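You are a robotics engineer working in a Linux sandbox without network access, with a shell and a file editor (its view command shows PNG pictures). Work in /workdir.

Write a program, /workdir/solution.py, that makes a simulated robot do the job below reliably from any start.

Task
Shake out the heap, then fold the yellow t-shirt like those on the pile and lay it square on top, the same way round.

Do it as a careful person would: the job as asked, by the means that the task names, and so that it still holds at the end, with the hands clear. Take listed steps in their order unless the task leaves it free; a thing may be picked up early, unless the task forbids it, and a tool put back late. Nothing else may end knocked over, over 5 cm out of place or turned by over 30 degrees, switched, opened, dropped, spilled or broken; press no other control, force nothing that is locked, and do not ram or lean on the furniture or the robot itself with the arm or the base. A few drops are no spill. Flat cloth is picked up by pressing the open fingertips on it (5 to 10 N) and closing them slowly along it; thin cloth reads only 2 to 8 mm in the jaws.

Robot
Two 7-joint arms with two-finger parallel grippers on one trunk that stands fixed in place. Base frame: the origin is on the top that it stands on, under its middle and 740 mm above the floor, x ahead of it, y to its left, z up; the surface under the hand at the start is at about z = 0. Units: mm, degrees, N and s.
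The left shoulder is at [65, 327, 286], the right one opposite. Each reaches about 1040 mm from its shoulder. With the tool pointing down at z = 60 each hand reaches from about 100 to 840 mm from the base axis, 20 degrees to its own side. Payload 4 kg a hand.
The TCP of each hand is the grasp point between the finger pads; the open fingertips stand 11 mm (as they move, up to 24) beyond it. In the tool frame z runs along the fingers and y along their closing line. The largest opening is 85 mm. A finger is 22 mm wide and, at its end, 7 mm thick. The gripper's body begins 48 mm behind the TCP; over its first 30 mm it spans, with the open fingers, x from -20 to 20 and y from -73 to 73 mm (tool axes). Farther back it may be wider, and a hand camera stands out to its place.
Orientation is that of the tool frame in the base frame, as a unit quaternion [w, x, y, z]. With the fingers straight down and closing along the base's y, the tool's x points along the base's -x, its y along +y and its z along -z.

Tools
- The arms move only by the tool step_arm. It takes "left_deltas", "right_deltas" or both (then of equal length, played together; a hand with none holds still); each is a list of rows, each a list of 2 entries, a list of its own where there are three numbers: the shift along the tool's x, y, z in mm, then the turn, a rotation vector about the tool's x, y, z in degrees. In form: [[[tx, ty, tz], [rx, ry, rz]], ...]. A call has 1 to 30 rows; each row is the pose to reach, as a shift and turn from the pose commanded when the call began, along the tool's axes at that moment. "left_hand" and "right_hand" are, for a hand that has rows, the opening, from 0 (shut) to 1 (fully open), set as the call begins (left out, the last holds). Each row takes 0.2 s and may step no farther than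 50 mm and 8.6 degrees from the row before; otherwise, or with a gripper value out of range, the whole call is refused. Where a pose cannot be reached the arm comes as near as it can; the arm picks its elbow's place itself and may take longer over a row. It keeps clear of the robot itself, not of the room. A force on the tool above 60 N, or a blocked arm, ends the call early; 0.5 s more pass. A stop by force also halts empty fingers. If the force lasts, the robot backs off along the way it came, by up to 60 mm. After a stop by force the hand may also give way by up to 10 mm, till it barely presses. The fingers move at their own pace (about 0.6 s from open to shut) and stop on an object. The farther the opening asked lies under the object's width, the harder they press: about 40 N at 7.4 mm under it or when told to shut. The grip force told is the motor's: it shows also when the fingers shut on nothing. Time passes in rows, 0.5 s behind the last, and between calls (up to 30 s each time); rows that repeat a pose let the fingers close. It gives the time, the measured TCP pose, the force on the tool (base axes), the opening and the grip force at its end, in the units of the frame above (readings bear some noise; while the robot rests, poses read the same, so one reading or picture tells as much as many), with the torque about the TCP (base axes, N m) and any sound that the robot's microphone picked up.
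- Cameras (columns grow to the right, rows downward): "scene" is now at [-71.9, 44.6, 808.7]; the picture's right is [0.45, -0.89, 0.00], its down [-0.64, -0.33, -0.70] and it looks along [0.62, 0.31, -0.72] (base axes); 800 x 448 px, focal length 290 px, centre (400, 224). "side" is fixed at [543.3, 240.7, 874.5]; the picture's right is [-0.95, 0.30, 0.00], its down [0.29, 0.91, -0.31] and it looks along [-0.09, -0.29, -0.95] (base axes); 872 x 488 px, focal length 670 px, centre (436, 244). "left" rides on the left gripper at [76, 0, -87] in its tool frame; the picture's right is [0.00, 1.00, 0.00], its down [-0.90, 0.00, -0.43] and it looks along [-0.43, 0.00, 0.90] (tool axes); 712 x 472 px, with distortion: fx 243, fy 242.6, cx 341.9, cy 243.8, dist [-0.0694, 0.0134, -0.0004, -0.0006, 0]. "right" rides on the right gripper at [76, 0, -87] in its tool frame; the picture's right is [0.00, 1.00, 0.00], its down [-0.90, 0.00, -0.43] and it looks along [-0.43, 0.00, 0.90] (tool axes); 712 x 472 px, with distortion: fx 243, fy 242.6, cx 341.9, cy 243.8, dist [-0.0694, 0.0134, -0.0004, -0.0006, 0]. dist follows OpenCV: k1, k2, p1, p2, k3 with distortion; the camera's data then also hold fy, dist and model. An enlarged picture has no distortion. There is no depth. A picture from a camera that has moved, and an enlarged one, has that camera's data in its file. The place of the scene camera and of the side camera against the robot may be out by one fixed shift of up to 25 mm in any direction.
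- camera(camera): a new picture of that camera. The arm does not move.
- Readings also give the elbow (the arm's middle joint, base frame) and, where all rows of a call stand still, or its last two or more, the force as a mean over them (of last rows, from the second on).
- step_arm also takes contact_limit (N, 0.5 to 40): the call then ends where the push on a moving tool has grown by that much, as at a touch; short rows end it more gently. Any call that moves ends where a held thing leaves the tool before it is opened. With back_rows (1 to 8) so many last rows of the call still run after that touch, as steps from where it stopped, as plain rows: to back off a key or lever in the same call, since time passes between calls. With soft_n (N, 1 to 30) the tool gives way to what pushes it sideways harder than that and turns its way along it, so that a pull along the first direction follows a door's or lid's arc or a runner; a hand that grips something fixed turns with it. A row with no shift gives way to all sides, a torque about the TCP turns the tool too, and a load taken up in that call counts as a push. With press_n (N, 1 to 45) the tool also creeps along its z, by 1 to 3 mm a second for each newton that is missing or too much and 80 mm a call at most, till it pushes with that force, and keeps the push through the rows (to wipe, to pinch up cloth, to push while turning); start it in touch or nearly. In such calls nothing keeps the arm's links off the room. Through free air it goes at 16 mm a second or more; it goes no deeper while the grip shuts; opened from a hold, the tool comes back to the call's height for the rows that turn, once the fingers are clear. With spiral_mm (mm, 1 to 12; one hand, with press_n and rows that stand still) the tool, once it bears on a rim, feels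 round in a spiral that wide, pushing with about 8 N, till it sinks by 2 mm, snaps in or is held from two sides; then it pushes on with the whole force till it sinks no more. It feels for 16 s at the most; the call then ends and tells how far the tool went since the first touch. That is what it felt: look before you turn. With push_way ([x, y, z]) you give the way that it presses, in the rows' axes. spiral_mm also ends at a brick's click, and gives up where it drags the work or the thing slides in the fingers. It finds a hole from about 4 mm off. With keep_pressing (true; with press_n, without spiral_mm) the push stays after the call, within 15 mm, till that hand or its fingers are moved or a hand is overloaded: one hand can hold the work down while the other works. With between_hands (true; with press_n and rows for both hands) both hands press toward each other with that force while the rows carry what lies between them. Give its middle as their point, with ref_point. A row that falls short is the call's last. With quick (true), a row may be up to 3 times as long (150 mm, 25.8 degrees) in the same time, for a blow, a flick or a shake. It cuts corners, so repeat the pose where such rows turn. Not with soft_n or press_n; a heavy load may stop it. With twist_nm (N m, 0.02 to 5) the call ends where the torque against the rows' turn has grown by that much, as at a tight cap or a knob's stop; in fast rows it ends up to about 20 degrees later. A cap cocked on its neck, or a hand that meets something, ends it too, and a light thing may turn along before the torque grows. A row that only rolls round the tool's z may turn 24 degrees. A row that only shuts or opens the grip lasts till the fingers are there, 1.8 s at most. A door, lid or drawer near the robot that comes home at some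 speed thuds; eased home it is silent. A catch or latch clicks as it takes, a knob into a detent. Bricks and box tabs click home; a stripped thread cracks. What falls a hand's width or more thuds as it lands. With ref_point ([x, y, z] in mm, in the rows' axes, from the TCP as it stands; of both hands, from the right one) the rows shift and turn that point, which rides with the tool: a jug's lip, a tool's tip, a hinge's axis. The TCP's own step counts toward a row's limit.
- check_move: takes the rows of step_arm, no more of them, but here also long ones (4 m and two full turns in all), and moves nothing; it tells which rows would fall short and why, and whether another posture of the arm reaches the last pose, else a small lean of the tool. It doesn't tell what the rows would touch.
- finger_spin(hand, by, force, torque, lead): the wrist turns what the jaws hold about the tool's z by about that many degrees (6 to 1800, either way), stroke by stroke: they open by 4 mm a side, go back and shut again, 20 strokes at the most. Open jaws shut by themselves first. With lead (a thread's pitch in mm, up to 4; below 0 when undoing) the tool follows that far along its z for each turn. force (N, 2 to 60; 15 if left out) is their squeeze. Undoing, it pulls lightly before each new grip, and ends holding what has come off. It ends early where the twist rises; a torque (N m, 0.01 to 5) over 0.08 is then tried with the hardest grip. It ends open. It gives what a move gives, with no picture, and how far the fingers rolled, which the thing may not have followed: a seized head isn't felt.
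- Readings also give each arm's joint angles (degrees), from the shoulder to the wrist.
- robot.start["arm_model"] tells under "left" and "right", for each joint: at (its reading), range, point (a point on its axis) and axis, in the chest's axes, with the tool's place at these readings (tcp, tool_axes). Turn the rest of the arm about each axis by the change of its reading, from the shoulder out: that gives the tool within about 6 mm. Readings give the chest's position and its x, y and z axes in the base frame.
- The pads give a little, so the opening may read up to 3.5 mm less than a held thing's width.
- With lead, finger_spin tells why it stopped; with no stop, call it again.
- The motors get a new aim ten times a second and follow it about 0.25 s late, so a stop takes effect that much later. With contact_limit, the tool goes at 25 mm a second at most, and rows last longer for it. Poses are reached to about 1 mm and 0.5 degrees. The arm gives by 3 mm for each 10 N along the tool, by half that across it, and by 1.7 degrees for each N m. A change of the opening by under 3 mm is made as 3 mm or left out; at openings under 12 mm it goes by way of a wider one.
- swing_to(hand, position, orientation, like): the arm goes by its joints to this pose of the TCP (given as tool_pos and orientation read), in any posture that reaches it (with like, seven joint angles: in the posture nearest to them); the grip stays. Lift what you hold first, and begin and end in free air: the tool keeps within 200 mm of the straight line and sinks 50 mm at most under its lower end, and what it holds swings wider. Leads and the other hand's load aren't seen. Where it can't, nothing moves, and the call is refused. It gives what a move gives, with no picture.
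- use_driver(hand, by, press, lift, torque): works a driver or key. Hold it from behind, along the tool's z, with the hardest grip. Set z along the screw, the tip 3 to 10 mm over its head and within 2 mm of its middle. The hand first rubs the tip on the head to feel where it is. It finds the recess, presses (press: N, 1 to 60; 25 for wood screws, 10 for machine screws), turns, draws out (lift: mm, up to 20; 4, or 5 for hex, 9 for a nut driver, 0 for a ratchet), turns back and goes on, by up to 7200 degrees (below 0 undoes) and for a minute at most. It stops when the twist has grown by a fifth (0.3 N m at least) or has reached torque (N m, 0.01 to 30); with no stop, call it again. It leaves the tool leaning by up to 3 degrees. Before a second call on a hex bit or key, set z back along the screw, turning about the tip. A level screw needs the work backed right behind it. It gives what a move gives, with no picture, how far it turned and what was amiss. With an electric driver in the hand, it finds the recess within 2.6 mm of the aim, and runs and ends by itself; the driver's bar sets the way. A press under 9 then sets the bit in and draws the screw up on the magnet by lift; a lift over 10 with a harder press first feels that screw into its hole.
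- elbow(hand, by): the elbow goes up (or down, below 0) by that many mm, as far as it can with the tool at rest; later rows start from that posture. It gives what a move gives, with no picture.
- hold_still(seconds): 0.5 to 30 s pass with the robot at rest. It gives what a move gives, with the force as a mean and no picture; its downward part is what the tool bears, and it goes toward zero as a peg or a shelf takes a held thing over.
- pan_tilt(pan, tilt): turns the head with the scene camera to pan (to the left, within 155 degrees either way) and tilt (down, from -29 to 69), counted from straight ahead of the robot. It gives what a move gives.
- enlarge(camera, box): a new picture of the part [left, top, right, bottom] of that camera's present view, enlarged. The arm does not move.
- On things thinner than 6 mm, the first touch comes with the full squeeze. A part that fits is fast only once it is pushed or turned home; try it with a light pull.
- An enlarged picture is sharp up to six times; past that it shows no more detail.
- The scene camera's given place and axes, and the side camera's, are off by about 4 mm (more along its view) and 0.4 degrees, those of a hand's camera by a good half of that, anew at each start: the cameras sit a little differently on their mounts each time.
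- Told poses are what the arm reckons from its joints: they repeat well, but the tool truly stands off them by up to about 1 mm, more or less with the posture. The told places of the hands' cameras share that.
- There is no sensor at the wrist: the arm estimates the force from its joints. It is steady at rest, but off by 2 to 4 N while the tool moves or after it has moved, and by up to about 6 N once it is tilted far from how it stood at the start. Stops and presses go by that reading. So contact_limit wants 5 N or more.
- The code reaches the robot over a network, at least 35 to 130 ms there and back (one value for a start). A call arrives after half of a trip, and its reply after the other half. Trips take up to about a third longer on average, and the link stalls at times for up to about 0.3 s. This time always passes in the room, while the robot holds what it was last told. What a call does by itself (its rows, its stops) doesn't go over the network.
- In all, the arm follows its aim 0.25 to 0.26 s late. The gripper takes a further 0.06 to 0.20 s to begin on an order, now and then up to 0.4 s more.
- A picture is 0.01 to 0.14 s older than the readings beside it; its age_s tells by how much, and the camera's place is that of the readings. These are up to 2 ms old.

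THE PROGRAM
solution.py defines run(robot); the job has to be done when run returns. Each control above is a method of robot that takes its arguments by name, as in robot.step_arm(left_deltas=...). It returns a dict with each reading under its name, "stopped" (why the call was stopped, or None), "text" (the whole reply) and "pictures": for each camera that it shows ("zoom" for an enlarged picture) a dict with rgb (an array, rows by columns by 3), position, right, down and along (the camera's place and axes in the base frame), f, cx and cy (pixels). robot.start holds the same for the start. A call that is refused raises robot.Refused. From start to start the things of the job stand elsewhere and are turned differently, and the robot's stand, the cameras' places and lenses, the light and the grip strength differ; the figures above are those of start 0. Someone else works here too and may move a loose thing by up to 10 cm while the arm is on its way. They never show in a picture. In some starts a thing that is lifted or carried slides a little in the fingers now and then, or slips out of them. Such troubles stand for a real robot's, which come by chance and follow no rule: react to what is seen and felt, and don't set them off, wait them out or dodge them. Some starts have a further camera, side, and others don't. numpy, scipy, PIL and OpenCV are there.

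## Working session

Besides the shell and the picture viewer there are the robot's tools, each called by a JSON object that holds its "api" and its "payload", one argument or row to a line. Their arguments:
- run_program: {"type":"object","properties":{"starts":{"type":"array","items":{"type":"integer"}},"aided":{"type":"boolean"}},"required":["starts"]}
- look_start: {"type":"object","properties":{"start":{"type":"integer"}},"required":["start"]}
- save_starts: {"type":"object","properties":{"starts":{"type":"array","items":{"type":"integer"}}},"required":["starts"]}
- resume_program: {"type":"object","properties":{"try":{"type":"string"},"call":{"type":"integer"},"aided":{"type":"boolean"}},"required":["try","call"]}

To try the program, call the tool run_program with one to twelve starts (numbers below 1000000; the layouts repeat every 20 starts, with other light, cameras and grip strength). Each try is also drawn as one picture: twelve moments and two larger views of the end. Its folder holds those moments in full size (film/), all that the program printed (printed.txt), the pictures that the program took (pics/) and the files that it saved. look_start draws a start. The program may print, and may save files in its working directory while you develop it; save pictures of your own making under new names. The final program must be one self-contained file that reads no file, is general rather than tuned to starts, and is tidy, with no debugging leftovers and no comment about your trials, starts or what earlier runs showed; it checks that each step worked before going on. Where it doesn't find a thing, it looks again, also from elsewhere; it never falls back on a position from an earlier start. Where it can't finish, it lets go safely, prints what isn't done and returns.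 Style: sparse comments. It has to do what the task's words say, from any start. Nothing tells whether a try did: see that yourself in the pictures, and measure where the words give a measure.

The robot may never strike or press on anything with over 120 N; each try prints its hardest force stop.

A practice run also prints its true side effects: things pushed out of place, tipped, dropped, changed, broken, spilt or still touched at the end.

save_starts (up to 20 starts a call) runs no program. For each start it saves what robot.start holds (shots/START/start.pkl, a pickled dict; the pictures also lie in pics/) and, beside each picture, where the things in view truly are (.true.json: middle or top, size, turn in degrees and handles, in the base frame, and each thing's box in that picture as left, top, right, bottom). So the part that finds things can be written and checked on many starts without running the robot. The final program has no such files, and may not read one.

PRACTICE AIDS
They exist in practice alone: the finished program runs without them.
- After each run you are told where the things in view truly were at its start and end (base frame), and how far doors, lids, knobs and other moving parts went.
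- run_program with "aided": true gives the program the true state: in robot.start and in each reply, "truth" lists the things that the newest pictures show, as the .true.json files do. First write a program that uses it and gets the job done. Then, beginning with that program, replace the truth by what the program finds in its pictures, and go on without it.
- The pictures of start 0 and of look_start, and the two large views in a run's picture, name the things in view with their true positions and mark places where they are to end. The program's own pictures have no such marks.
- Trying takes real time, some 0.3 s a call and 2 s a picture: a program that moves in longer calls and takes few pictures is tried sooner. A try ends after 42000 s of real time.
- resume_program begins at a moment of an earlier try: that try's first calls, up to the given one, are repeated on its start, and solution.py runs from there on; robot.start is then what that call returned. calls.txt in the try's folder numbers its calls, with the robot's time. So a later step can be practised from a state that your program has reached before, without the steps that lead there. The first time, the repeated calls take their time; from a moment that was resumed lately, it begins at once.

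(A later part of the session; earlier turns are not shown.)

```bash
cd /workdir && wc -l src/*.py && cat src/head.py src/job.py
```

```text
    38 src/devlog.py
    13 src/e2.py
    96 src/e3.py
    21 src/e4.py
    30 src/expbase.py
    39 src/head.py
   640 src/job.py
    83 src/lib0.py
   226 src/motion.py
   188 src/room.py
   262 src/shirt.py
   150 src/vision.py
    33 src/xh.py
    33 src/xh2.py
    42 src/xk.py
    43 src/xq.py
  1937 total
import collections
import itertools

import cv2
import numpy as np
from scipy import ndimage as ndi, optimize, stats
from scipy.spatial.transform import Rotation as Rot

UP = np.array([0.0, 0.0, 1.0])


def vec(*parts):
    return np.hstack(parts).astype(float)


def norm(v):
    return np.linalg.norm(v, axis=-1)


def unit(v):
    return np.asarray(v, float) / (norm(v) + 1e-9)


def way(degrees):
    return np.array([np.cos(np.radians(degrees)), np.sin(np.radians(degrees))])


def bearing(v):
    return np.degrees(np.arctan2(v[1], v[0]))


def across(v):
    return np.array([-v[1], v[0]])


def wrap(degrees, span=360.0):
    return (degrees + span / 2) % span - span / 2


# ---------------------------------------------------------------- the job

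ALONG_CREASE = 194.0, 20.0  # where the collar end's hand and the other one hold the halved shirt
# The hands' way over the pile that doubles both sides under: toward the held side, and above the pile's top.
TUCK = (84, 396), (3, 335), (-121, 212), (-45, 128), (48, 36), (82, 20)
PARTS = [vec(x, y) for x in np.linspace(-BODY, BODY, 6) for y in np.linspace(0, 440, 7)] + [vec(-260, 350), vec(260, 350)]
RIM = np.vstack([np.linspace(a, b, int(norm(b - a) / 40) + 1, endpoint=False) for a, b in zip(OUTLINE, np.roll(OUTLINE, 1, 0))])
DRAG = 520.0
PATIENCE = 800.0  # seconds
PATIENCE = 380.0  #DEV


class Stuck(Exception):
    pass


def middle(poses):
    return (poses[LEFT][:2] + poses[RIGHT][:2]) / 2


def apart(poses):
    return poses[LEFT][:2] - poses[RIGHT][:2]


def abreast(poses, centre, z, span, turn=0.0):
    """Both hands on a level line, turned with it from these poses; when close together, their wrists lean apart."""
    line, splay = way(bearing(apart(poses)) + turn), np.clip((290 - span) / 10, 0, 10)
    return {h: pose(centre + s * line * span / 2, z, poses[h][3] + turn, -s * line * splay) for h, s in zip(HANDS, (1, -1))}


class Folder:
    def __init__(self, robot):
        self.arms = Arms(robot)
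        self.room, self.plans = None, {}
        self.gripping, self.corner = set(), dict.fromkeys(HANDS)  # the corner that each hand is taken to hold, if any
        self.over_pile, self.held_on = False, False

    # ---- looking

    def survey(self):
        arms = self.arms
        for hand in HANDS:
            arms.swing(hand, arms.plain(hand, arms.shoulder[hand][:2] + (330, 0), 420))
        arms.now = arms.robot.pan_tilt(pan=0, tilt=55)
        pics = [arms.picture('scene')]
        for x, y in ((330, 300), (640, 200), (400, 520), (450, 130)):
            arms.move({LEFT: arms.viewpoint(LEFT, vec(x, y), 450), RIGHT: arms.viewpoint(RIGHT, vec(x, -y), 450)}, step=100)
            pics += [arms.picture(hand) for hand in HANDS]
            if len(pics) >= 5:
                self.room = Room(find_table(pics), arms)
                pile = find_pile(pics, self.room.inside)
                if pile is not None:
                    self.room.top = pile.height + 15
                    self.note_pile(pile)
                    return pics
        raise Stuck('the pile was not found')

    def feel_pile(self):
        """Takes the pile's height from a light touch."""
        arms, pile = self.arms, self.room.pile
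        hand = self.nearest_hand(pile.frame.origin)
        spot = arms.plain(hand, pile.frame.origin, pile.height + 35)
        self.go({hand: at_height(spot, 250), OTHER[hand]: self.rest(OTHER[hand])}, {hand: spot}, step=70, grip={hand: 0})
        if not arms.move({hand: arms.at(hand, z=8)}, contact_limit=6):
            self.room.top = arms.tip(hand)[2]
        log('felt', arms.tip(hand), arms.force(hand))  #DEV
        self.go({hand: arms.at(hand, z=250)}, step=100)

    def note_pile(self, pile):
        self.room.put_pile(pile)
        self.plans = {}
        log('pile', pile.frame.origin, round(bearing(pile.frame.y)), pile.size, pile.height, 'table', self.room.offsets, bearing(self.room.normals[0]))  #DEV

    def view(self, centre, aside=130):
        """Pictures from above this place, by the hands that are free."""
        arms, pics = self.arms, []
        if self.gripping:
            (holder,) = self.gripping
            hand = OTHER[holder]
            centre = centre + 50 * unit(centre - arms.pose[holder][:2])
            stops = [{hand: arms.viewpoint(hand, centre + k * way(arms.heading(hand, centre)), beside=arms.pose[holder])} for k in (-110, 70)]
        else:
            stops = [{h: arms.viewpoint(h, centre + (0, aside * s)) for h, s in zip(HANDS, (1, -1))}]
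        for stop in stops:
            self.go(stop, step=100, grip={h: 85 for h in stop})
            pics += [arms.picture(hand) for hand in stop]
        self.watch_pile(pics)
        return pics

    def look(self, centre, z=3):
        sight = Sight(self.view(centre), self.room, centre, z)
        dump(sight)  #DEV
        if len(sight.points) < 500:
            raise Lost('the shirt is not where it was laid')
        return sight

    def watch_pile(self, pics):
        """Finds the pile anew if bare table shows where it stood."""
        pile = self.room.pile
        grid = Grid(pile.frame.origin, 170, 4)
        top = pile.distance(grid.xy) < -12
        views = [look_down(pic, grid, pile.height) for pic in pics]
        bare = [(top & seen & ~solid(yellow(rgb), 1)).sum() / top.sum() for rgb, seen in views if seen[top].mean() > .6]
        if bare and min(bare) > .06 and not self.gripping:
            self.measure_pile()

    def view_pile(self):
        """Pictures from above the pile's two sides."""
        arms, frame = self.arms, self.room.pile.frame
        near = self.nearest_hand(frame.origin)
        pics = []
        self.go({OTHER[near]: self.rest(OTHER[near])}, step=100)
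        for aside in (-110, 110):
            self.go({near: arms.viewpoint(near, frame(aside, 0), 340)}, step=100, grip={near: 85})
            pics.append(arms.picture(near))
        return pics

    def measure_pile(self):
        old = self.room.pile
        pile = find_pile(self.view_pile(), self.room.inside, old)
        log('pile now', *([pile.frame.origin, round(bearing(pile.frame.y), 1), pile.size, pile.height] if pile else []))  #DEV
        if pile is not None and np.abs(pile.size - old.size).max() < 16:
            if norm(pile.frame.origin - old.frame.origin) > 20:
                self.note_pile(pile)
            self.room.pile = pile

    # ---- gripping

    def nearest_hand(self, xy):
        return min(HANDS, key=lambda h: self.room.cost(('low', h), xy) + norm(xy - self.room.bases[h]) / 100)

    def rest(self, hand):
        return self.arms.plain(hand, self.room.rest(hand), 330)

    def go(self, *ways, **options):
        """A move that keeps above the pile and clear of the other arm, and makes sure that the cloth is still held."""
        arms, fine, at = self.arms, [], dict(self.arms.pose)
        for goal in ways:
            path = [{h: at[h] + (p - at[h]) * k for h, p in goal.items()} for k in np.linspace(0, 1, 13)[1:]]
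            low = [w for w in path if any(p[2] < self.room.floor(p[:2]) for p in w.values())]
            fine += [{h: at_height(p, max(p[2], self.room.floor(p[:2]))) for h, p in w.items()} for w in low[::2] + [goal]]
            at.update(goal)
        if arms.least_gap({}, *fine) < min(2, arms.gap({}) - 3):
            log('   gap', arms.least_gap({}, *fine), arms.pose, fine[-1], [f.name for f in traceback.extract_stack()[-4:-1]])  #DEV
            raise Lost('the arms would meet')
        arrived = arms.move(*fine, **options)
        held = {h for h in self.gripping if arms.width(h) > 1}
        if held != self.gripping:
            self.gripping = held
            raise Lost('the cloth slipped out')
        if not arrived and 'contact_limit' not in options:
            raise Lost('a hand did not get there')

    def wrist(self, hand, yaws, xy, turn=0.0, later=None):
        """Of these yaws, the one that leaves the wrist most room here and, turned, at a later place; and its largest twist."""
        now = self.arms.heading(hand, xy)
        then = now if later is None else self.arms.heading(hand, later)
        yaws = [now + wrap(yaw - now) + k for yaw in yaws for k in (0, -360, 360)]
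        twist, yaw = min((max(abs(y - now) + 10, abs(y + turn - then)), y) for y in yaws)
        return np.clip(yaw, now - WRIST_PLAY, now + WRIST_PLAY), twist

    def stance(self, hand, xy, yaws, turn=0.0, later=None, lean=(0, 0)):
        """The pose for a pinch with both fingertips level."""
        heading, (yaw, _) = self.arms.heading(hand, xy), self.wrist(hand, yaws, xy, turn, later)
        for share in np.linspace(0, 1, 7):
            facing = yaw + share * wrap(heading - yaw, 180)
            p = pose(xy, 0, facing, way(facing) * (way(facing) @ lean))
            reaching = self.arms.reaching_lean(hand, p, along=facing, limit=14 + 36 * share)
            if reaching is not None:
                return pose(xy, 0, facing, reaching)
        return pose(xy, 0, heading)

    def pinch(self, spots, inward, thickness=3.0, opening=OPENING):
        """Presses the open fingertips on the cloth and shuts them; a hand that misses tries farther inward."""
        arms = self.arms
        for hand in spots:
            self.corner[hand] = None
            arms.settle(hand, 70)
        for _ in range(3):
            self.go({h: at_height(p, max(85 + thickness, .5 * arms.pose[h][2])) for h, p in spots.items()},
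                    step=100, grip={h: opening for h in spots})
            for hand in spots:
                arms.settle(hand, 45)
            if min(self.room.pile.distance(p[:2]) for p in spots.values()) < 50:
                self.go({h: arms.at(h, z=max(self.room.top + 18, thickness + 20)) for h in spots})
                self.go({h: arms.at(h, z=thickness + 1) for h in spots}, contact_limit=10)
            else:
                self.go({h: arms.at(h, z=thickness + 14) for h in spots}, {h: arms.at(h, z=thickness + 1) for h in spots})
            arms.move(*[{h: arms.at(h) for h in spots}] * 2, press_n=7)
            arms.move(*[{h: arms.at(h, z=arms.tip(h)[2]) for h in spots}] * 3, press_n=7, grip={h: 0 for h in spots})
            arms.move({h: arms.at(h, z=arms.tip(h)[2] + 6) for h in spots})
            self.gripping |= {h for h in spots if arms.width(h) > 1}
            spots = {h: pose(p[:2] + inward[h] * 8, 0, p[3], p[4:]) for h, p in spots.items() if h not in self.gripping}
            if not spots:
                return
            self.go({h: arms.at(h, z=arms.pose[h][2] + 50) for h in spots})
        raise Lost('the cloth could not be pinched')

    def release(self, hands=HANDS, slide=0, opening=36, rise=3):
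        """Opens the jaws; a slide then unrolls the edge that they held."""
        arms = self.arms
        self.gripping -= set(hands)
        arms.move(grip={h: opening for h in hands})
        slid = {h: arms.at(h, arms.pose[h][:2] + slide, arms.pose[h][2] + rise) for h in hands}
        away = unit(apart(arms.pose)) * np.clip((280 - self.span()) / 2, 0, 60)
        self.go(slid, {h: p + pose(away if h == LEFT else -away, 90, 0) for h, p in slid.items()})

    def span(self):
        return norm(apart(self.arms.pose))

    def pair(self, centre, z, span, turn=0.0):
        return abreast(self.arms.pose, centre, z, span, turn)

    def carry(self, centre, z, span, line):
        """Lifts what both hands hold, and takes it to this place and line."""
        start, first = middle(self.arms.pose), max(self.span(), 260)
        turn = wrap(bearing(line) - 90) - wrap(bearing(apart(self.arms.pose)) - 90)
        shares = zip((0, .2, .4, .6, .8, 1), (.35, .65, .85, 1, 1, 1))
        self.go(*[self.pair(start + (centre - start) * k, z * up, first + (span - first) * k, turn * k) for k, up in shares], step=70)
        for hand in HANDS:
            self.arms.raise_elbow(hand)

    # ---- from a heap to an open shirt

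    def take_heap(self, xy):
        """Looks again from nearer, and takes the top of the heap."""
        arms, hand = self.arms, min(HANDS, key=lambda h: self.room.cost(('low', h), xy) + 3 * (h == LEFT))
        self.go({hand: arms.viewpoint(hand, xy, 330), OTHER[hand]: self.rest(OTHER[hand])}, step=100)
        pics = [arms.picture(hand)]
        self.watch_pile(pics)
        sight = Sight(pics, self.room, xy, 35, 300)
        if len(sight.points) < 1000:
            raise Lost('the heap is not where it was')
        xy = sight.points.mean(0)
        self.go({hand: arms.plain(hand, xy, 170), OTHER[hand]: self.rest(OTHER[hand])}, step=100)
        for z in (62, 30):
            self.go({hand: arms.plain(hand, xy, z)}, grip={hand: 60})
            arms.move(grip={hand: 0})
            arms.move({hand: arms.at(hand, z=z + 40)})
            if arms.width(hand) > 1:
                self.gripping.add(hand)
                return
            arms.move(grip={hand: 60})
        raise Lost('the heap could not be taken')

    def take_corner(self, corners):
        """Pinches one of these corners with one hand, if either can."""
        options = [(self.room.cost(('pinch', h), c.place) + c.flaw + 5 * (c.point[1] < MIDDLE), h, c) for c in corners for h in HANDS]
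        cost, hand, corner = min(options, key=lambda option: option[0], default=(np.inf, None, None))
        if cost < 20:
            self.go({OTHER[hand]: self.rest(OTHER[hand])}, step=100)
            self.pinch({hand: self.stance(hand, corner.place, bearing(corner.inward) + vec(0, 180))}, {hand: corner.inward})
            self.corner[hand] = corner.point

    def take_middle(self, sight, centre, crease=vec(1, 0)):
        """Pinches the cloth near this place with one hand, with the jaws across the crease."""
        depth = ndi.distance_transform_edt(sight.cloth)[sight.cloth] * sight.grid.res
        centre = centre + crease * self.room.chance.uniform(-35, 35)
        costs = {h: self.room.cost(('pinch', h), sight.points) + 3 * short(depth, 24) + (norm(sight.points - centre) / 30) ** 2 for h in HANDS}
        hand = min(HANDS, key=lambda h: costs[h].min() + 3 * (h == LEFT))
        spot = sight.points[costs[hand].argmin()]
        self.go({OTHER[hand]: self.rest(OTHER[hand])}, step=100)
        self.pinch({hand: self.stance(hand, spot, bearing(crease) + vec(0, 180))}, {hand: unit(sight.points.mean(0) - spot)}, 14, 46)

    def take_anywhere(self):
        """Takes the shirt from wherever it lies, on the table or on the pile."""
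        arms, room, on_pile = self.arms, self.room, self.over_pile
        centre, self.over_pile = room.pile.frame.origin, False
        for place in [centre] if on_pile else np.array([(480, 0), (480, 330), (400, -380), (680, 0), (250, 0)]):
< truncated lines 327-435 >
...for h in self.gripping}) if shirt.fit > .8 else []

    def let_go(self, lay):
        if self.gripping:
            self.release(list(self.gripping), slide=-lay.x * 42)

    def take_pair(self, left, right, lay):
        """Pinches two holds, with the jaws across the line between them."""
        line, half = bearing(left.place - right.place), norm(left.point - right.point) / 2
        turn = wrap(bearing(lay.y) - 90) - wrap(line - 90)
        holds = {h: (hold, lay(0, s * half)) for h, hold, s in zip(HANDS, (left, right), (1, -1)) if hold.hand is None}
        options = []
        for yaws in itertools.product((line, line + 180), repeat=len(holds)):
            choice = [(h, hold.place, [yaw], turn, later) for (h, (hold, later)), yaw in zip(holds.items(), yaws)]
            spots = {h: self.stance(h, *rest) for h, *rest in choice}
            twists = vec(*[self.wrist(h, yaw, xy, *rest)[1] for h, xy, yaw, *rest in choice])
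            options.append((twists.sum() / 100 + short(-twists, -WRIST_PLAY).sum() / 4 + short(self.arms.gap(spots), 35), spots))
        spots = min(options, key=lambda option: option[0])[1]
        flat = all(hold.flat for hold, _ in holds.values())
        self.pinch(spots, {h: hold.inward for h, (hold, _) in holds.items()}, *((3, OPENING) if flat else (5, 44)))

    def best_pair(self, shirt, face_up):
        """The two holds by which the shirt is best laid again, the frame for that, and whether it will lie face up."""
        pairs, options = [], []
        for left, right in itertools.permutations(self.holds(shirt), 2):
            hung = hanging(left.point, right.point)
            free = all(hung.local(w)[0] > 0 and single(hung, w, 30) for w in WAIST)
            if left.hand != RIGHT and right.hand != LEFT and norm(left.point - right.point) > 295 and free:
                cost = sum(self.room.cost(('pinch', h), hold.place) for h, hold in zip(HANDS, (left, right)) if hold.hand is None)
                cost += self.room.crowding(vec(left.place, 0), vec(right.place, 0)) + left.flaw + right.flaw + 15 * min(np.abs(hung.y))
                cost += 5 * (hung.origin[1] < 100)
                pairs.append((cost, left, right, hung))
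        for cost, left, right, hung in sorted(pairs, key=lambda pair: pair[0])[:4]:
            far = max(HEM, ARM, key=lambda p: hung.local(p * [0, 1])[0])
            for up, (a, b), flaw in ((True, WAIST, 0), (False, (far, far * [-1, 1]), 22)):
                if cost + flaw < min([option[0] for option in options] + [45]):
                    sense = hung.sense * shirt.frame.sense * (1 if up == face_up else -1)
                    more, lay = self.plan(left.point, right.point, [sense], [(a, b), (b, a)])
                    options.append((cost + flaw + more, left, right, lay, up))
        options.sort(key=lambda option: option[0])
        log('   pairs', *[f'{o[0]:.1f}{o[1].point}{o[2].point}{o[4]:d}' for o in options[:5]])  #DEV
        return options[0][1:] if options and options[0][0] < 45 else None

    # ---- folding

    def collar_hand(self):
        return LEFT if self.room.pile.frame.y[1] > 0 else RIGHT

    def crease(self, frame, side, x, shift=0.0):
        """Both hands' places on a line along the frame's y, x to this side of its middle."""
        top = self.collar_hand()
        return {h: frame(0, y + shift) + across(frame.y) * side * x for h, y in zip((top, OTHER[top]), ALONG_CREASE)}

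    def tuck_cost(self, side):
        frame = self.room.pile.frame
        high, low = (self.crease(frame, side, x, -MIDDLE / 2) for x in (TUCK[2][0], TUCK[-1][0] + 20))
        return sum(.2 * self.room.cost(('high', h), high[h]) + self.room.cost(('high', h), low[h]) * .3 for h in HANDS) + 3 * (across(frame.y)[0] * side > 0)

    def halve(self, shirt):
        """Takes the shirt up by its waist and lays it with the collar half on top; None if that cannot be done yet."""
        frame, waist = shirt.frame, shirt.waist()
        if waist is None:
            return None
        left, right = sorted(waist, key=lambda hold: -hold.place[1])
        level = Frame(vec(0, MIDDLE), vec(frame.sense, 0), vec(0, 1))
        plans = []
        for side in (1, -1):
            spots, sense = self.crease(level, side * frame.sense, SIDE_CREASE), hanging(left.point, right.point).sense * frame.sense
            cost, lay = self.plan(left.point, right.point, [sense], [(spots[LEFT], spots[RIGHT])])
            plans.append((cost + self.tuck_cost(side), lay))
        lay = min(plans, key=lambda plan: plan[0])[1]
        log('   halve', round(self.reach_cost(left.place, right.place), 1), *[round(c, 1) for c, _ in plans])  #DEV
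        if lay is None or self.reach_cost(left.place, right.place) > 20:
            return None
        self.let_go(shirt.lay)
        self.take_pair(left, right, lay)
        self.spread(lay, MIDDLE + 3, norm(left.point - right.point), shake=25)
        return lay

    def tuck_plan(self, frame, length, side, facings, splay, along):
        """The cost of stacking by this side, the poses for the pinch, the way to above the pile, and the way down."""
        arms, pile = self.arms, self.room.pile
        turn, starts = wrap(bearing(pile.frame.y) - bearing(frame.y)), self.crease(frame, side, SIDE_CREASE)
        path = [(self.crease(pile.frame, side, x, 5 - length / 2), self.room.top + z) for x, z in TUCK]
        cost, spots, tuck = self.reach_cost(starts[LEFT], starts[RIGHT]) + self.tuck_cost(side) + splay / 8, {}, [{} for _ in path]
        for hand, facing, sign in zip(HANDS, facings, (-1, 1)):
            yaw = bearing(frame.y) + facing
            spots[hand] = self.stance(hand, starts[hand], [yaw], turn, path[-1][0][hand], sign * 5 * unit(apart(starts)))
            cost += (wrap(spots[hand][3] - yaw) / 10) ** 2
            for poses, (at, z) in zip(tuck, path):
                p = pose(at[hand], z, spots[hand][3] + turn, sign * splay * unit(apart(at)))
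                poses[hand] = arms.reachable(hand, arms.reachable(hand, p, along, 45))
                cost += ((poses[hand][3] - p[3]) / 14) ** 2 + norm(poses[hand][4:]) / 100
                # Cloth hangs to the side that the fingers lean to.
                poses[hand][:2] -= pile.frame.x * (pile.frame.x @ poses[hand][4:]) * min(z / 600, .35)
        start, span = middle(spots) - across(frame.y) * side * 50, norm(apart(spots))
        carry = [abreast(spots, start, 250, span)]
        carry += [abreast(spots, start + (middle(tuck[0]) - start) * k, path[0][1] + 5, span, turn * k) for k in np.linspace(0, 1, 6)[:-1]]
        return cost, side, spots, carry + tuck[:1], tuck

    def stack(self, frame, length):
        """Takes both layers at one side's crease, and doubles both sides under as it lays the shirt on the pile."""
        arms, pile, top = self.arms, self.room.pile, self.collar_hand()
        choices = itertools.product((1, -1), itertools.product((0, 180), repeat=2), (8, 18), (None, bearing(pile.frame.x)))
        best = 60, None
        for cost, side, spots, carry, tuck in sorted((self.tuck_plan(frame, length, *choice) for choice in choices), key=lambda plan: plan[0]):
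            if cost < best[0]:
                gap = arms.least_gap(spots, *carry, *tuck)
                best = min(best, (cost + short(gap, 30) + 60 * (gap < 4), side, spots, carry, tuck), key=lambda plan: plan[0])
        if best[1] is None:
            return False
        cost, side, spots, carry, tuck = best
        log('   stack', round(cost, 1), 'side', side, 'gap', round(arms.least_gap(spots, *carry, *tuck)), *spots.values(), '|', *tuck[2].values(), '|', *tuck[-1].values())  #DEV
        self.pinch(spots, {top: -frame.y, OTHER[top]: frame.y}, thickness=6)
        self.go(*carry, step=70)
        self.over_pile = True
        for hand in HANDS:
            arms.raise_elbow(hand)
        self.go(*tuck[:1] * 3, *tuck[1:3], step=28)
        self.go(*tuck[3:], step=32)
        self.release(slide=across(pile.frame.y) * side * 30, opening=28, rise=1)
        self.pat()
        return True

    def pat(self):
        """Presses down the two corners at which the creases cross."""
        arms, frame = self.arms, self.room.pile.frame
        hand = self.nearest_hand(frame(0, -80))
        self.go({OTHER[hand]: self.rest(OTHER[hand])}, step=100)
        for x in (-82, 82):
            spot = at_height(self.stance(hand, frame(x, -85), bearing(frame.x) + vec(0, 180)), self.room.top + 14)
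            self.go({hand: at_height(spot, self.room.top + 80)}, step=70, grip={hand: 30})
            arms.robot.camera(camera=hand)  #DEV
            self.go({hand: spot}, {hand: spot}, step=25)
            self.go({hand: at_height(spot, self.room.top + 80)})

    def stacked(self):
        """Whether the pile is now higher by one shirt, square, and hardly larger."""
        pile, pics = self.room.pile, self.view_pile()
        stack = find_pile(pics, self.room.inside, Pile(*pile.frame.origin, bearing(pile.frame.y), *pile.size, pile.height + 18))
        if stack is None:
            log('stack none')  #DEV
            return False
        turn, offset = wrap(bearing(stack.frame.y) - bearing(pile.frame.y)), pile.frame.local(stack.frame.origin)
        log('stack', offset, round(turn, 1), stack.size, stack.height, 'mark', stack.frame.local(stack.mark), 'out', round(stack.sticking_out))  #DEV
        return (stack.height > self.room.top + 4 and abs(turn) < 10 and (stack.size < pile.size + 31).all() and np.abs(offset).max() < 22
                and abs(stack.frame.local(stack.mark)[0]) < 28 and stack.sticking_out < 18)

    # ---- the whole job

    def shake_out(self):
        """From a hold by one hand, gets two far ends of the shirt into the hands, and lays it out by them."""
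        self.over_pile = False
        if all(self.corner[h] is None for h in self.gripping):
            self.take_tail(hold_on=False)
        (hand,) = self.gripping
        self.take_tail(hold_on=True)
        shirt = self.spread_by_ends(hand)
        return shirt, shirt.face_up()

    def take_anew(self, shirt):
        """Gets one hand on a sure corner, or else on the shirt's middle; a hold is not kept twice running."""
        corners = [hold for hold in self.holds(shirt) if hold.flaw < 3 or hold.flat and hold.point[1] > MIDDLE and abs(hold.point[0]) > BODY]
        held = [hold for hold in corners if hold.hand and shirt.fit > .9]
        self.held_on = bool(held) and not self.held_on
        if self.held_on:
            self.corner[held[0].hand] = held[0].point
            return
        self.let_go(shirt.lay)
        self.take_corner([hold for hold in corners if hold.flat])
        if not self.gripping:
            centre = shirt.flap(vec(0, MIDDLE))(0, MIDDLE) if shirt.fit > .85 else shirt.sight.points.mean(0)
            self.take_middle(shirt.sight, centre, shirt.lay.y)

    def advance(self, shirt, face_up):
        """One more step from the way the shirt lies; gives the way it lies then, or None once it is on the pile."""
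        log('shirt fit', round(shirt.fit, 2), *shirt.grips, 'up', face_up, *[f'{h.point}{h.hand or ("" if h.flat else "e")}' for h in self.holds(shirt)])  #DEV
        lay = self.halve(shirt)
        if lay is not None:
            self.measure_pile()
            halved = Halved(self.look(lay(100, 0), 6), lay)
            if halved.neat() and self.stack(halved.frame, halved.length):
                return None
            self.vary()
            shirt = Shirt(halved.sight, lay, norm(WAIST[0] - WAIST[1]), tuple(WAIST))
            face_up = shirt.face_up()
        choice = self.best_pair(shirt, face_up)
        if choice is None:
            self.vary()
            self.take_anew(shirt)
            return self.shake_out()
        left, right, lay, up = choice
        if not (left.hand or right.hand):
            self.let_go(shirt.lay)
        depth = hanging(left.point, right.point).local(OUTLINE)[:, 0].max()
        self.take_pair(left, right, lay)
        self.corner = {h: hold.point if hold.flaw < 3 else None for h, hold in zip(HANDS, (left, right))}
        span = self.spread(lay, depth, self.span() if left.flat and right.flat else None)
        shirt = Shirt(self.look(lay(depth / 2, 0)), lay, span, (left.point, right.point))
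        return shirt, shirt.face_up(up)

    def vary(self):
        """Lets chance into the plans, so that what has failed is not repeated in just the same way."""
        self.room.whim, self.plans = min(self.room.whim + 2, 8), {}

    def recover(self):
        """Brings the arms back to their usual posture, with at most one of them holding the shirt."""
        arms = self.arms
        self.vary()
        self.gripping = {h for h in self.gripping if arms.width(h) > 1}
        if len(self.gripping) == 2:
            hand = max(HANDS, key=arms.swivel)
            self.gripping.remove(hand)
            arms.move(grip={hand: 45})
        away = unit(apart(arms.pose)) * np.clip((300 - self.span()) / 2, 0, 70)
        arms.move({h: p + pose(away if h == LEFT else -away, max(280 - p[2], 0), 0) for h, p in arms.pose.items()}, step=70)
        for hand in sorted(HANDS, key=lambda h: -arms.least_gap({}, {h: self.rest(h)})):
            if hand not in self.gripping or arms.swivel(hand) > 45:
                arms.move({hand: self.rest(hand)}, step=70)
            arms.settle(hand, 45)

    def work(self):
        heap = Sight(self.survey()[1:], self.room, (450, 0), 35, 700).points
        felt, state = False, None
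        while True:
            try:
                if self.over_pile and not self.gripping and self.stacked():
                    return
                if self.arms.now['time'] > PATIENCE:
                    raise Stuck('the shirt is not folded and stacked')
                if not felt:
                    felt = True
                    self.feel_pile()
                if len(heap) > 1000:
                    heap, centre = [], heap.mean(0)
                    self.take_heap(centre)
                if not (state or self.gripping):
                    self.take_anywhere()
                state = self.advance(*state) if state else self.shake_out()
            except (Lost, self.arms.robot.Refused) as trouble:
                log('LOST', trouble)  #DEV
                state = None
                self.recover()

    def withdraw(self):
        """Puts down whatever is still held, and takes the hands clear one after the other."""
        arms, held = self.arms, list(self.gripping)
        self.gripping = set()
        if held:
            arms.move({h: arms.at(h, z=min(arms.pose[h][2], 120)) for h in held}, contact_limit=15)
            arms.move(grip={h: 60 for h in held})
        for hand in HANDS:
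            arms.move({hand: arms.at(hand, z=max(arms.pose[hand][2], 250))}, {hand: self.rest(hand)}, step=100)


def run(robot):
    robot = Logged(robot)  #DEV
    folder = Folder(robot)
    try:
        folder.work()
    except Stuck as trouble:
        print('Not done:', trouble)
    folder.withdraw()
```

```bash
cd /workdir && cat src/motion.py src/room.py
```

```text
# ---------------------------------------------------------------- arms

LEFT, RIGHT = HANDS = ('left', 'right')
OTHER = {LEFT: RIGHT, RIGHT: LEFT}
TIP = 24.0  # the shut fingertips stand this far beyond the TCP
WRIST_PLAY = 158.0
# Balls round the camera, its counterpart and the jaws: their places from the fingertips in the tool's axes, and radii.
HAND = np.array([(76, 0, -111, 33), (60, 0, -165, 33), (-38, 0, -135, 22), (0, 52, -75, 22), (0, -52, -75, 22), (0, 0, -75, 30), (0, 0, -30, 22)])


def pose(xy, z, yaw, lean=(0, 0)):
    """Place of the shut fingertips, bearing of the camera's side, and the fingers' lean as a level vector in degrees."""
    return vec(xy[:2], z, yaw, lean)


def at_height(p, z):
    return pose(p, z, p[3], p[4:])


def pointing(lean):
    angle = norm(lean)[..., None]
    return np.concatenate([np.radians(lean) * np.sinc(angle / 180), -np.cos(np.radians(angle))], -1)


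def orientation(p):
    return Rot.from_rotvec(vec(-across(p[4:]), 0), degrees=True) * Rot.from_euler('ZX', [p[3], 180], degrees=True)


class Arms:
    def __init__(self, robot):
        self.robot, self.now = robot, robot.start
        self.shoulder, self.links, self.pose = {}, {}, {}
        for hand in HANDS:
            model = robot.start['arm_model'][hand]
            joints = np.array(model['point']) + robot.start['chest position']
            self.shoulder[hand] = vec(joints[0][:2], joints[1][2])
            ends = np.vstack([joints[[1, 3, 5]], vec(model['tcp']) + robot.start['chest position']])
            self.links[hand] = norm(np.diff(ends, axis=0)) + [0, 0, TIP]
            self.pose[hand] = self.read_pose(hand, 0)

    def turn(self, hand):
        return Rot.from_quat(np.roll(self.now[hand + '_orientation'], -1))

    def tip(self, hand):
        return vec(self.now[hand + '_tool_pos']) + self.turn(hand).apply(UP * TIP)

    def width(self, hand):
        return self.now[hand + '_grip_width']

    def force(self, hand):
        return vec(self.now[hand + '_ft_force'])

    def swivel(self, hand):
        return abs(self.now[hand + '_joint angles'][2])

    def read_pose(self, hand, near):
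        fingers = self.turn(hand).apply(UP)
        lean = unit(fingers[:2]) * np.degrees(np.arccos(np.clip(-fingers[2], -1, 1)))
        level = Rot.from_rotvec(vec(across(lean), 0), degrees=True) * self.turn(hand)
        return vec(self.tip(hand), near + wrap(bearing(level.apply([1, 0, 0])) - near), lean)

    def at(self, hand, xy=None, z=None, yaw=None):
        """The hand's present pose with these parts changed."""
        p = self.pose[hand]
        return pose(*[old if new is None else new for old, new in zip((p[:2], p[2], p[3]), (xy, z, yaw))], p[4:])

    def heading(self, hand, p):
        return bearing(vec(p)[:2] - self.shoulder[hand][:2])

    def plain(self, hand, xy, z):
        return pose(xy, z, self.heading(hand, xy))

    def bends(self, hand, p, lean):
        """Turn of the arm, then its shoulder, elbow and wrist angles, with the elbow uppermost."""
        upper, fore, tool = self.links[hand]
        fingers = pointing(lean)
        d = p[:3] - tool * fingers - self.shoulder[hand]
        r, z = norm(d[..., :2]), d[..., 2]
        elbow = np.arccos(np.clip((r * r + z * z - upper ** 2 - fore ** 2) / (2 * upper * fore), -1, 1))
        shoulder = np.arctan2(r, z) - np.arctan2(fore * np.sin(elbow), upper + fore * np.cos(elbow))
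        outward = (d[..., :2] * fingers[..., :2]).sum(-1) / r
        wrist = np.arccos(np.clip(outward * np.sin(shoulder + elbow) + fingers[..., 2] * np.cos(shoulder + elbow), -1, 1))
        return np.degrees([np.arctan2(d[..., 1], d[..., 0]), shoulder, elbow, wrist])

    def reaching_lean(self, hand, p, along=None, limit=100):
        """The lean nearest to the pose's own, changed along one bearing, with which the arm gets there."""
        heading = self.heading(hand, p)
        changes = np.arange(-limit, limit, .5)
        leans = p[4:] + changes[np.argsort(np.abs(changes)), None] * way(heading if along is None else along)
        turn, _, elbow, wrist = self.bends(hand, p, leans)
        good = (elbow > 28) & (elbow < 139) & (wrist < 106) & (np.abs(wrap(turn - heading)) < 60)
        return leans[good.argmax()] if good.any() else None

    def reachable(self, hand, p, along=None, limit=100):
        """The pose with its lean and yaw changed as far as the arm needs."""
        lean = self.reaching_lean(hand, p, along, limit)
        lean = p[4:] if lean is None else lean
        turn = self.bends(hand, p, lean)[0]
        return pose(p, p[2], np.clip(p[3], turn - WRIST_PLAY, turn + WRIST_PLAY), lean)

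    def balls(self, hand, p):
        """Centres and radii of balls that cover the arm in this pose."""
        p = self.reachable(hand, p)
        (turn, slope, _, _), (upper, _, tool) = self.bends(hand, p, p[4:]), self.links[hand]
        shoulder, fingers = self.shoulder[hand], pointing(p[4:])
        joints = [shoulder * [1, 1, 0], shoulder, shoulder + upper * vec(way(turn) * way(slope)[1], way(slope)[0]),
                  p[:3] - tool * fingers, p[:3] - 120 * fingers]
        arm = np.vstack([np.linspace(a, b, 9)[1:] for a, b in zip(joints, joints[1:])])
        return np.vstack([arm, p[:3] + orientation(p).apply(HAND[:, :3])]), vec([50] * 24, [45] * 8, HAND[:, 3])

    def gap(self, poses):
        """The room between the two arms; a hand without a pose stays where it is."""
        (a, ra), (b, rb) = (self.balls(h, poses.get(h, self.pose[h])) for h in HANDS)
        return (norm(a[:, None] - b) - ra[:, None] - rb).min()

    def least_gap(self, *ways):
        """The least room between the arms on the way from the first of these poses to the last."""
        at, least = {**self.pose, **ways[0]}, self.gap(ways[0])
        for goal in ways[1:]:
            n = int(max(np.abs(p - at[h]).max() for h, p in goal.items()) / 45) + 1
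            for k in np.arange(1, n + 1) / n:
                least = min(least, self.gap({h: at[h] + (goal.get(h, at[h]) - at[h]) * k for h in HANDS}))
            at.update(goal)
        return least

    def swing(self, hand, p):
        aim = self.reachable(hand, p)
        turn, shoulder, elbow, wrist = self.bends(hand, aim, aim[4:])
        sign = 1 if hand == LEFT else -1
        like = vec(-sign * turn, shoulder, 0, elbow, 0, wrist, sign * (turn - aim[3]))
        self.now = self.robot.swing_to(hand=hand, position=(p[:3] - orientation(aim).apply(UP * TIP)).tolist(),
                                       orientation=np.roll(orientation(aim).as_quat(), 1).tolist(), like=like.tolist())
        self.pose[hand] = p

    def raise_elbow(self, hand, play=22):
        """Takes the elbow back to the top if it has wandered; the tool stays at rest."""
        if play < self.swivel(hand) < 85 and abs(self.now[hand + '_joint angles'][1]) > 12:
            self.now = self.robot.elbow(hand=hand, by=150)

    def settle(self, hand, play):
        """Restores the usual posture, by a swing if need be; tells whether the arm has it."""
        self.raise_elbow(hand)
        try:
            if self.swivel(hand) > play:
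                self.swing(hand, self.pose[hand])
        except self.robot.Refused:
            log('REFUSED')  #DEV
            return False
        return True

    def aimed(self, hand):
        """The TCP's commanded place and turn: a pressing tool stands back from its aim."""
        fingers = self.turn(hand).apply(UP)
        push = -self.force(hand) @ fingers
        return vec(self.now[hand + '_tool_pos']) + fingers * .3 * push * (push > 5), self.turn(hand)

    def rows(self, ways, step, twist):
        """Cuts a list of {hand: pose} into rows of TCP places and turns, short enough for the tool and for every joint."""
        def state(hand, p):
            p = self.reachable(hand, p)
            angles, turn = self.bends(hand, p, p[4:]), orientation(p)
            return p[:3] - turn.apply(UP * TIP), turn, vec(angles, angles[0] - p[3])

        def length(a, b):
            return max(norm(b[0] - a[0]) / step, np.degrees((a[1].inv() * b[1]).magnitude()) / twist, np.abs(b[2] - a[2]).max() / 10.5, 1e-6)

        def between(a, b, k):
            return a[0] + k * (b[0] - a[0]), a[1] * Rot.from_rotvec(k * (a[1].inv() * b[1]).as_rotvec()), a[2] + k * (b[2] - a[2])

        at = {h: self.pose[h] for h in HANDS if any(h in w for w in ways)}
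        rows = [{h: (*self.aimed(h), state(h, p)[2]) for h, p in at.items()}]
        for goal in ways:
            goal = {**at, **goal}
            n = int(max(np.abs(goal[h] - at[h]).max() for h in at) / 12) + 1
            fine = [rows[-1]] + [{h: state(h, at[h] + (goal[h] - at[h]) * k) for h in at} for k in np.arange(1, n + 1) / n]
            cost = np.cumsum([0] + [max(length(a[h], b[h]) for h in at) for a, b in zip(fine, fine[1:])])
            for c in np.linspace(0, cost[-1], int(np.ceil(cost[-1])) + 1)[1:]:
                i = min(np.searchsorted(cost, c), n)
                rows.append({h: between(fine[i - 1][h], fine[i][h], (c - cost[i - 1]) / (cost[i] - cost[i - 1])) for h in at})
            at = goal
        return rows[1:], at

    def deltas(self, rows):
        call = {}
        for hand in rows[0]:
            origin, turn = self.aimed(hand)
            call[hand + '_deltas'] = [[turn.inv().apply(r[hand][0] - origin).tolist(),
                                       (turn.inv() * r[hand][1]).as_rotvec(degrees=True).tolist()] for r in rows]
        return call

    def move(self, *ways, step=46, grip=None, **options):
        """Runs through the poses, with the openings (mm) set first; tells whether the hands got to the last."""
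        grip = grip or {}
        ways = [{**{h: self.pose[h] for h in grip}, **(ways[0] if ways else {})}, *ways[1:]]
        if step > 48:
            options['quick'] = True
        rows, goal = self.rows(ways, step, 16 if step > 48 else 8)
        for first in range(0, len(rows), 30):
            part = rows[first:first + 30]
            self.now = self.robot.step_arm(**self.deltas(part), **{h + '_hand': w / 85 for h, w in grip.items()}, **options)
            if self.now['stopped'] or any(norm(self.aimed(h)[0] - part[-1][h][0]) > 8 for h in goal):
                break
        arrived = all(norm(self.tip(h) - goal[h][:3]) < 14 for h in goal)
        for hand, p in goal.items():
            self.pose[hand] = p if arrived else self.read_pose(hand, p[3])
        return arrived

    def viewpoint(self, hand, target, z=400, beside=None):
        """A pose from which the hand's camera looks down on the target, clear of the other hand's pose if that is given."""
        heading = self.heading(hand, target)
        for tilt in sorted(np.arange(-30, 66, 2.0), key=lambda t: abs(t - 12)):
            c, s = way(tilt)
            back = 76 * c - 111 * s + (z + 76 * s + 111 * c) * np.tan(np.radians(tilt - 12))
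            p = pose(target[:2] - way(heading) * back, z, heading, way(heading) * tilt)
            if (p[:2] - self.shoulder[hand][:2]) @ way(heading) > 230 and self.reaching_lean(hand, p, limit=.5) is not None:
                if beside is None or self.gap({hand: p, OTHER[hand]: beside}) > 50:
                    return p
        return self.plain(hand, self.shoulder[hand][:2] + way(heading) * 300, z)

    def picture(self, camera):
        pic = self.robot.camera(camera=camera)['pictures'][camera]
        if camera in HANDS:
            pic['other arm'] = self.balls(OTHER[camera], self.pose[OTHER[camera]])
        return pic


# ---------------------------------------------------------------- table and pile

class Frame:
    """Level axes, of either handedness."""

    def __init__(self, origin, x, y):
        self.origin, self.x, self.y, self.axes = origin, x, y, np.array([x, y])
        self.sense = np.sign(across(x) @ y)

    def __call__(self, x, y):
        return self.origin + x * self.x + y * self.y

    def place(self, xy):
        return self.origin + xy @ self.axes

    def local(self, xy):
        return (xy - self.origin) @ self.axes.T


class Pile:
    """A box whose frame has y toward the collar."""

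    def __init__(self, x, y, heading, width, length, height):
        self.frame = Frame(vec(x, y), way(heading - 90), way(heading))
        self.size, self.height = vec(width, length), height
        self.mark, self.sticking_out = None, 0.0

    def distance(self, xy):
        beyond = np.abs(self.frame.local(xy)) - self.size / 2
        return norm(np.maximum(beyond, 0)) + np.minimum(beyond.max(-1), 0)

    def sight_gap(self, eye, xy, z=0.0):
        """How far the lines from the eye to these places at height z pass beside the pile."""
        levels = (eye[2] - np.linspace(8, self.height, 4)) / (eye[2] - z)
        return np.min([self.distance(eye[:2] + (xy - eye[:2]) * k) for k in levels], 0)


def solid(mask, radius):
    return morph(ndi.binary_fill_holes(morph(mask, cv2.MORPH_CLOSE, radius)), cv2.MORPH_OPEN, 1)


def ink(rgb, cloth, res):
    """How strongly each cell of the cloth is printed on: darker and greyer than the cloth around it."""
    usual = cv2.medianBlur(rgb, 2 * int(22 / res) + 1).astype(np.float32) + 5
    rgb = rgb.astype(np.float32) + 5
    greyer = cv2.GaussianBlur(rgb[..., 2] / rgb[..., 0] - usual[..., 2] / usual[..., 0], (0, 0), 2.5 / res)
    darker = 1 - rgb[..., 0] / usual[..., 0]
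    return morph(cloth, cv2.MORPH_ERODE, 9 / res) * np.clip((darker - .04) / .06, 0, 1) * np.clip((greyer - .005 - .15 * darker) / .015, 0, 1)


def find_pile(pics, inside, old=None):
    """The folded pile: the squarest yellow thing on the table, with the print at the end away from its collar."""
    grid = Grid((350, 0), 800, 4) if old is None else Grid(old.frame.origin, 280, 4)
    views = [look_down(pic, grid, 35) for pic in pics]
    shown = sum(seen * 1.0 for _, seen in views)
    cloth = sum((solid(yellow(rgb), 1) & seen) * 1.0 for rgb, seen in views) > .7 * shown
    depth = ndi.distance_transform_edt(solid(cloth & (inside(grid.xy) > 0), 1)) * grid.res
    cores, count = ndi.label(depth > 65)
    best = (.8, None)
    for core in range(1, count + 1):
        blob = (ndi.distance_transform_edt(cores != core) * grid.res < 90) & (depth > 0)
        box = cv2.minAreaRect(grid.xy[morph(blob, cv2.MORPH_OPEN, 4)].astype(np.float32))
        if min(box[1]) > 165:
            best = max(best, (blob.sum() * grid.res ** 2 / np.prod(np.add(box[1], grid.res)), box), key=lambda b: b[0])
    if best[1] is None:
        return None
    centre, (length, width), heading = best[1]
    return fit_pile(pics, Pile(*centre, heading, width, length, 40 if old is None else old.height))


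def fit_pile(pics, guess):
    """Takes the height from the print's parallax, the box from its outline, and the way round from the print's place."""
    grid = Grid(guess.frame.origin, 240, 2)
    rims, prints = [], []
    for pic in filter(on_hand, pics):
        eye = vec(pic['position'])
        rgb, seen = look_down(pic, grid, guess.height)
        cloth = solid(yellow(rgb), 2)
        rim = grid.xy[cloth & ~morph(cloth, cv2.MORPH_ERODE, 1) & morph(seen, cv2.MORPH_ERODE, 3)][::3]
        rims.append((eye, rim[np.abs(guess.sight_gap(eye, rim, guess.height)) < 25]))
        top = guess.distance(grid.xy) < -5
        if (cloth & seen)[top].mean() > .85:
            prints.append((eye, cv2.GaussianBlur(ink(rgb, cloth & seen & top, grid.res), (0, 0), 1.2)))
    if not prints or sum(len(rim) for _, rim in rims) < 100 or max(p.sum() for _, p in prints) < 5:
        return None

    def printed(z):
        cells = [grid.cell(eye[:2] + (grid.xy - eye[:2]) * (eye[2] - guess.height) / (eye[2] - z)) for eye, _ in prints]
        return np.array([cv2.remap(p, c.astype(np.float32), None, cv2.INTER_LINEAR) for (_, p), c in zip(prints, cells)])

    def agreement(z):
        layers = printed(z)
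        return (layers.sum(0) ** 2).sum() / (layers ** 2).sum()

    def misfit(p):
        return vec(*[Pile(*p, height).sight_gap(eye, rim, guess.height) for eye, rim in rims])

    height = guess.height if len(prints) < 2 else max(np.arange(16, 90, 2.0), key=agreement)
    start = vec(guess.frame.origin, bearing(guess.frame.y), guess.size)
    x, y, heading, width, length = box = optimize.least_squares(misfit, start, loss='cauchy', f_scale=5, max_nfev=25).x
    mark = grid.xy.reshape(-1, 2)[cv2.GaussianBlur(printed(height).sum(0), (0, 0), 12).argmax()]
    quarter = int(np.round(wrap(bearing(vec(x, y) - mark) - heading) / 90))
    pile = Pile(x, y, heading + 90 * quarter, *((length, width) if quarter % 2 else (width, length)), height)
    pile.mark, pile.sticking_out = mark, np.percentile(misfit(box), 99)
    return pile


def short(value, wanted):
    return (np.maximum(wanted - value, 0) / 10) ** 2


def crossing(line):
    """What it costs to have the left hand this far from the right one."""
    return short(-abs(wrap(bearing(line) - 90)), -45 - norm(line) / 12) * 2


class Room:
    """The free table, as maps of what it costs to put cloth or a hand at each place."""

    def __init__(self, table, arms):
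        self.normals, self.offsets = table
        self.arms, self.bases = arms, {h: arms.shoulder[h][:2] for h in HANDS}
        self.grid = Grid((300, 0), 1250, 5)
        self.pile, self.top, self.maps = None, 0.0, {}
        self.whim, self.chance = 0.0, np.random.default_rng(0)

    def inside(self, xy):
        return (self.offsets - xy @ self.normals.T).min(-1)

    def rest(self, hand):
        return self.bases[hand] + way(25 if hand == LEFT else -25) * 410

    def put_pile(self, pile):
        self.pile, xy = pile, self.grid.xy
        edge, beside, mast = self.inside(xy), pile.distance(xy), norm(xy)
        out = {h: norm(xy - self.bases[h]) for h in HANDS}
        posts = np.minimum(mast - 10, np.minimum(*out.values())) - 48
        roomy = .004 * (short(edge, 90) + short(beside, 110))
        maps = {'lie': .07 * short(edge, 5) + .3 * short(edge, -110) + .1 * short(beside, 0) + .5 * short(posts, 0) + roomy,
                'flat': short(edge, 8) + short(beside, 22) + short(posts, 15) + roomy,
                'taut': short(beside, 22) + short(posts, 0),
                'rim': short(beside, 32)}
        for h in HANDS:
            aside = np.abs(bearing((xy - self.bases[h]).T).T)
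            body = short(mast, 170) + short(out[OTHER[h]], 160) + short(out[h], 170) + 9 * short(-aside, -66)
            maps['high', h] = body + .03 * short(-out[h], -720)
            resting = np.linspace(self.bases[OTHER[h]], self.rest(OTHER[h]), 6)
            maps['alone', h] = maps['high', h] + .3 * short(np.min([norm(xy - p) for p in resting], 0), 200)
            maps['low', h] = body + .05 * short(out[h], 260) + .05 * short(-out[h], -730) + .05 * short(beside, 35)
            maps['pinch', h] = (body + .08 * short(out[h], 270) + .08 * short(-out[h], -700) + short(-out[h], -820)
                                + short(edge, 30) + short(beside, 48) + roomy)
        self.maps = {kind: values.astype(np.float32) for kind, values in maps.items()}

    def cost(self, kind, xy):
        column, row = np.clip(np.round(self.grid.cell(xy)).astype(int), 0, 2 * self.grid.n).T
        return self.maps[kind][row, column]

    def crowding(self, left, right):
        """What it costs to have the fingertips at these two points."""
        yaw = bearing(left - right)
        gap = self.arms.gap({LEFT: pose(left, left[2], wrap(yaw)), RIGHT: pose(right, right[2], wrap(yaw + 180))})
        return crossing((left - right)[:2]) + .6 * short(gap, 50)

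    def place(self, spots, pairs, senses):
        """The cheapest frame and its cost, for a list of (map, point, weight) and pairs of places of the two hands in it."""
        n, options = self.grid.n, []
        for angle, sense in itertools.product(np.arange(0, 360, 5.0), senses):
            axes = np.array([-sense * across(way(angle)), way(angle)])
            if sum(crossing((left - right)[:2] @ axes) for left, right in pairs) > 30:
                continue
            total = self.whim * self.chance.random()
            for kind, point, weight in spots:
                column, row = n + np.round(point[:2] @ axes / self.grid.res).astype(int)
                total = total + weight * self.maps[kind][row - 110:row + 111:2, column - 70:column + 91:2]
            row, column = np.unravel_index(total.argmin(), total.shape)
            options.append((total.min(), Frame(self.grid.place((n - 70 + 2 * column, n - 110 + 2 * row)), *axes)))
        best = np.inf, None
        for cost, frame in sorted(options, key=lambda option: option[0]):
            if cost < best[0]:
                cost += sum(self.crowding(*[vec(frame.place(p[:2]), p[2]) for p in pair]) for pair in pairs)
                best = min(best, (cost, frame), key=lambda option: option[0])
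        return best

    def floor(self, xy):
        """The lowest safe height of the fingertips."""
        return np.interp(self.pile.distance(xy), [18, 30], [self.top + 14, -30])
```

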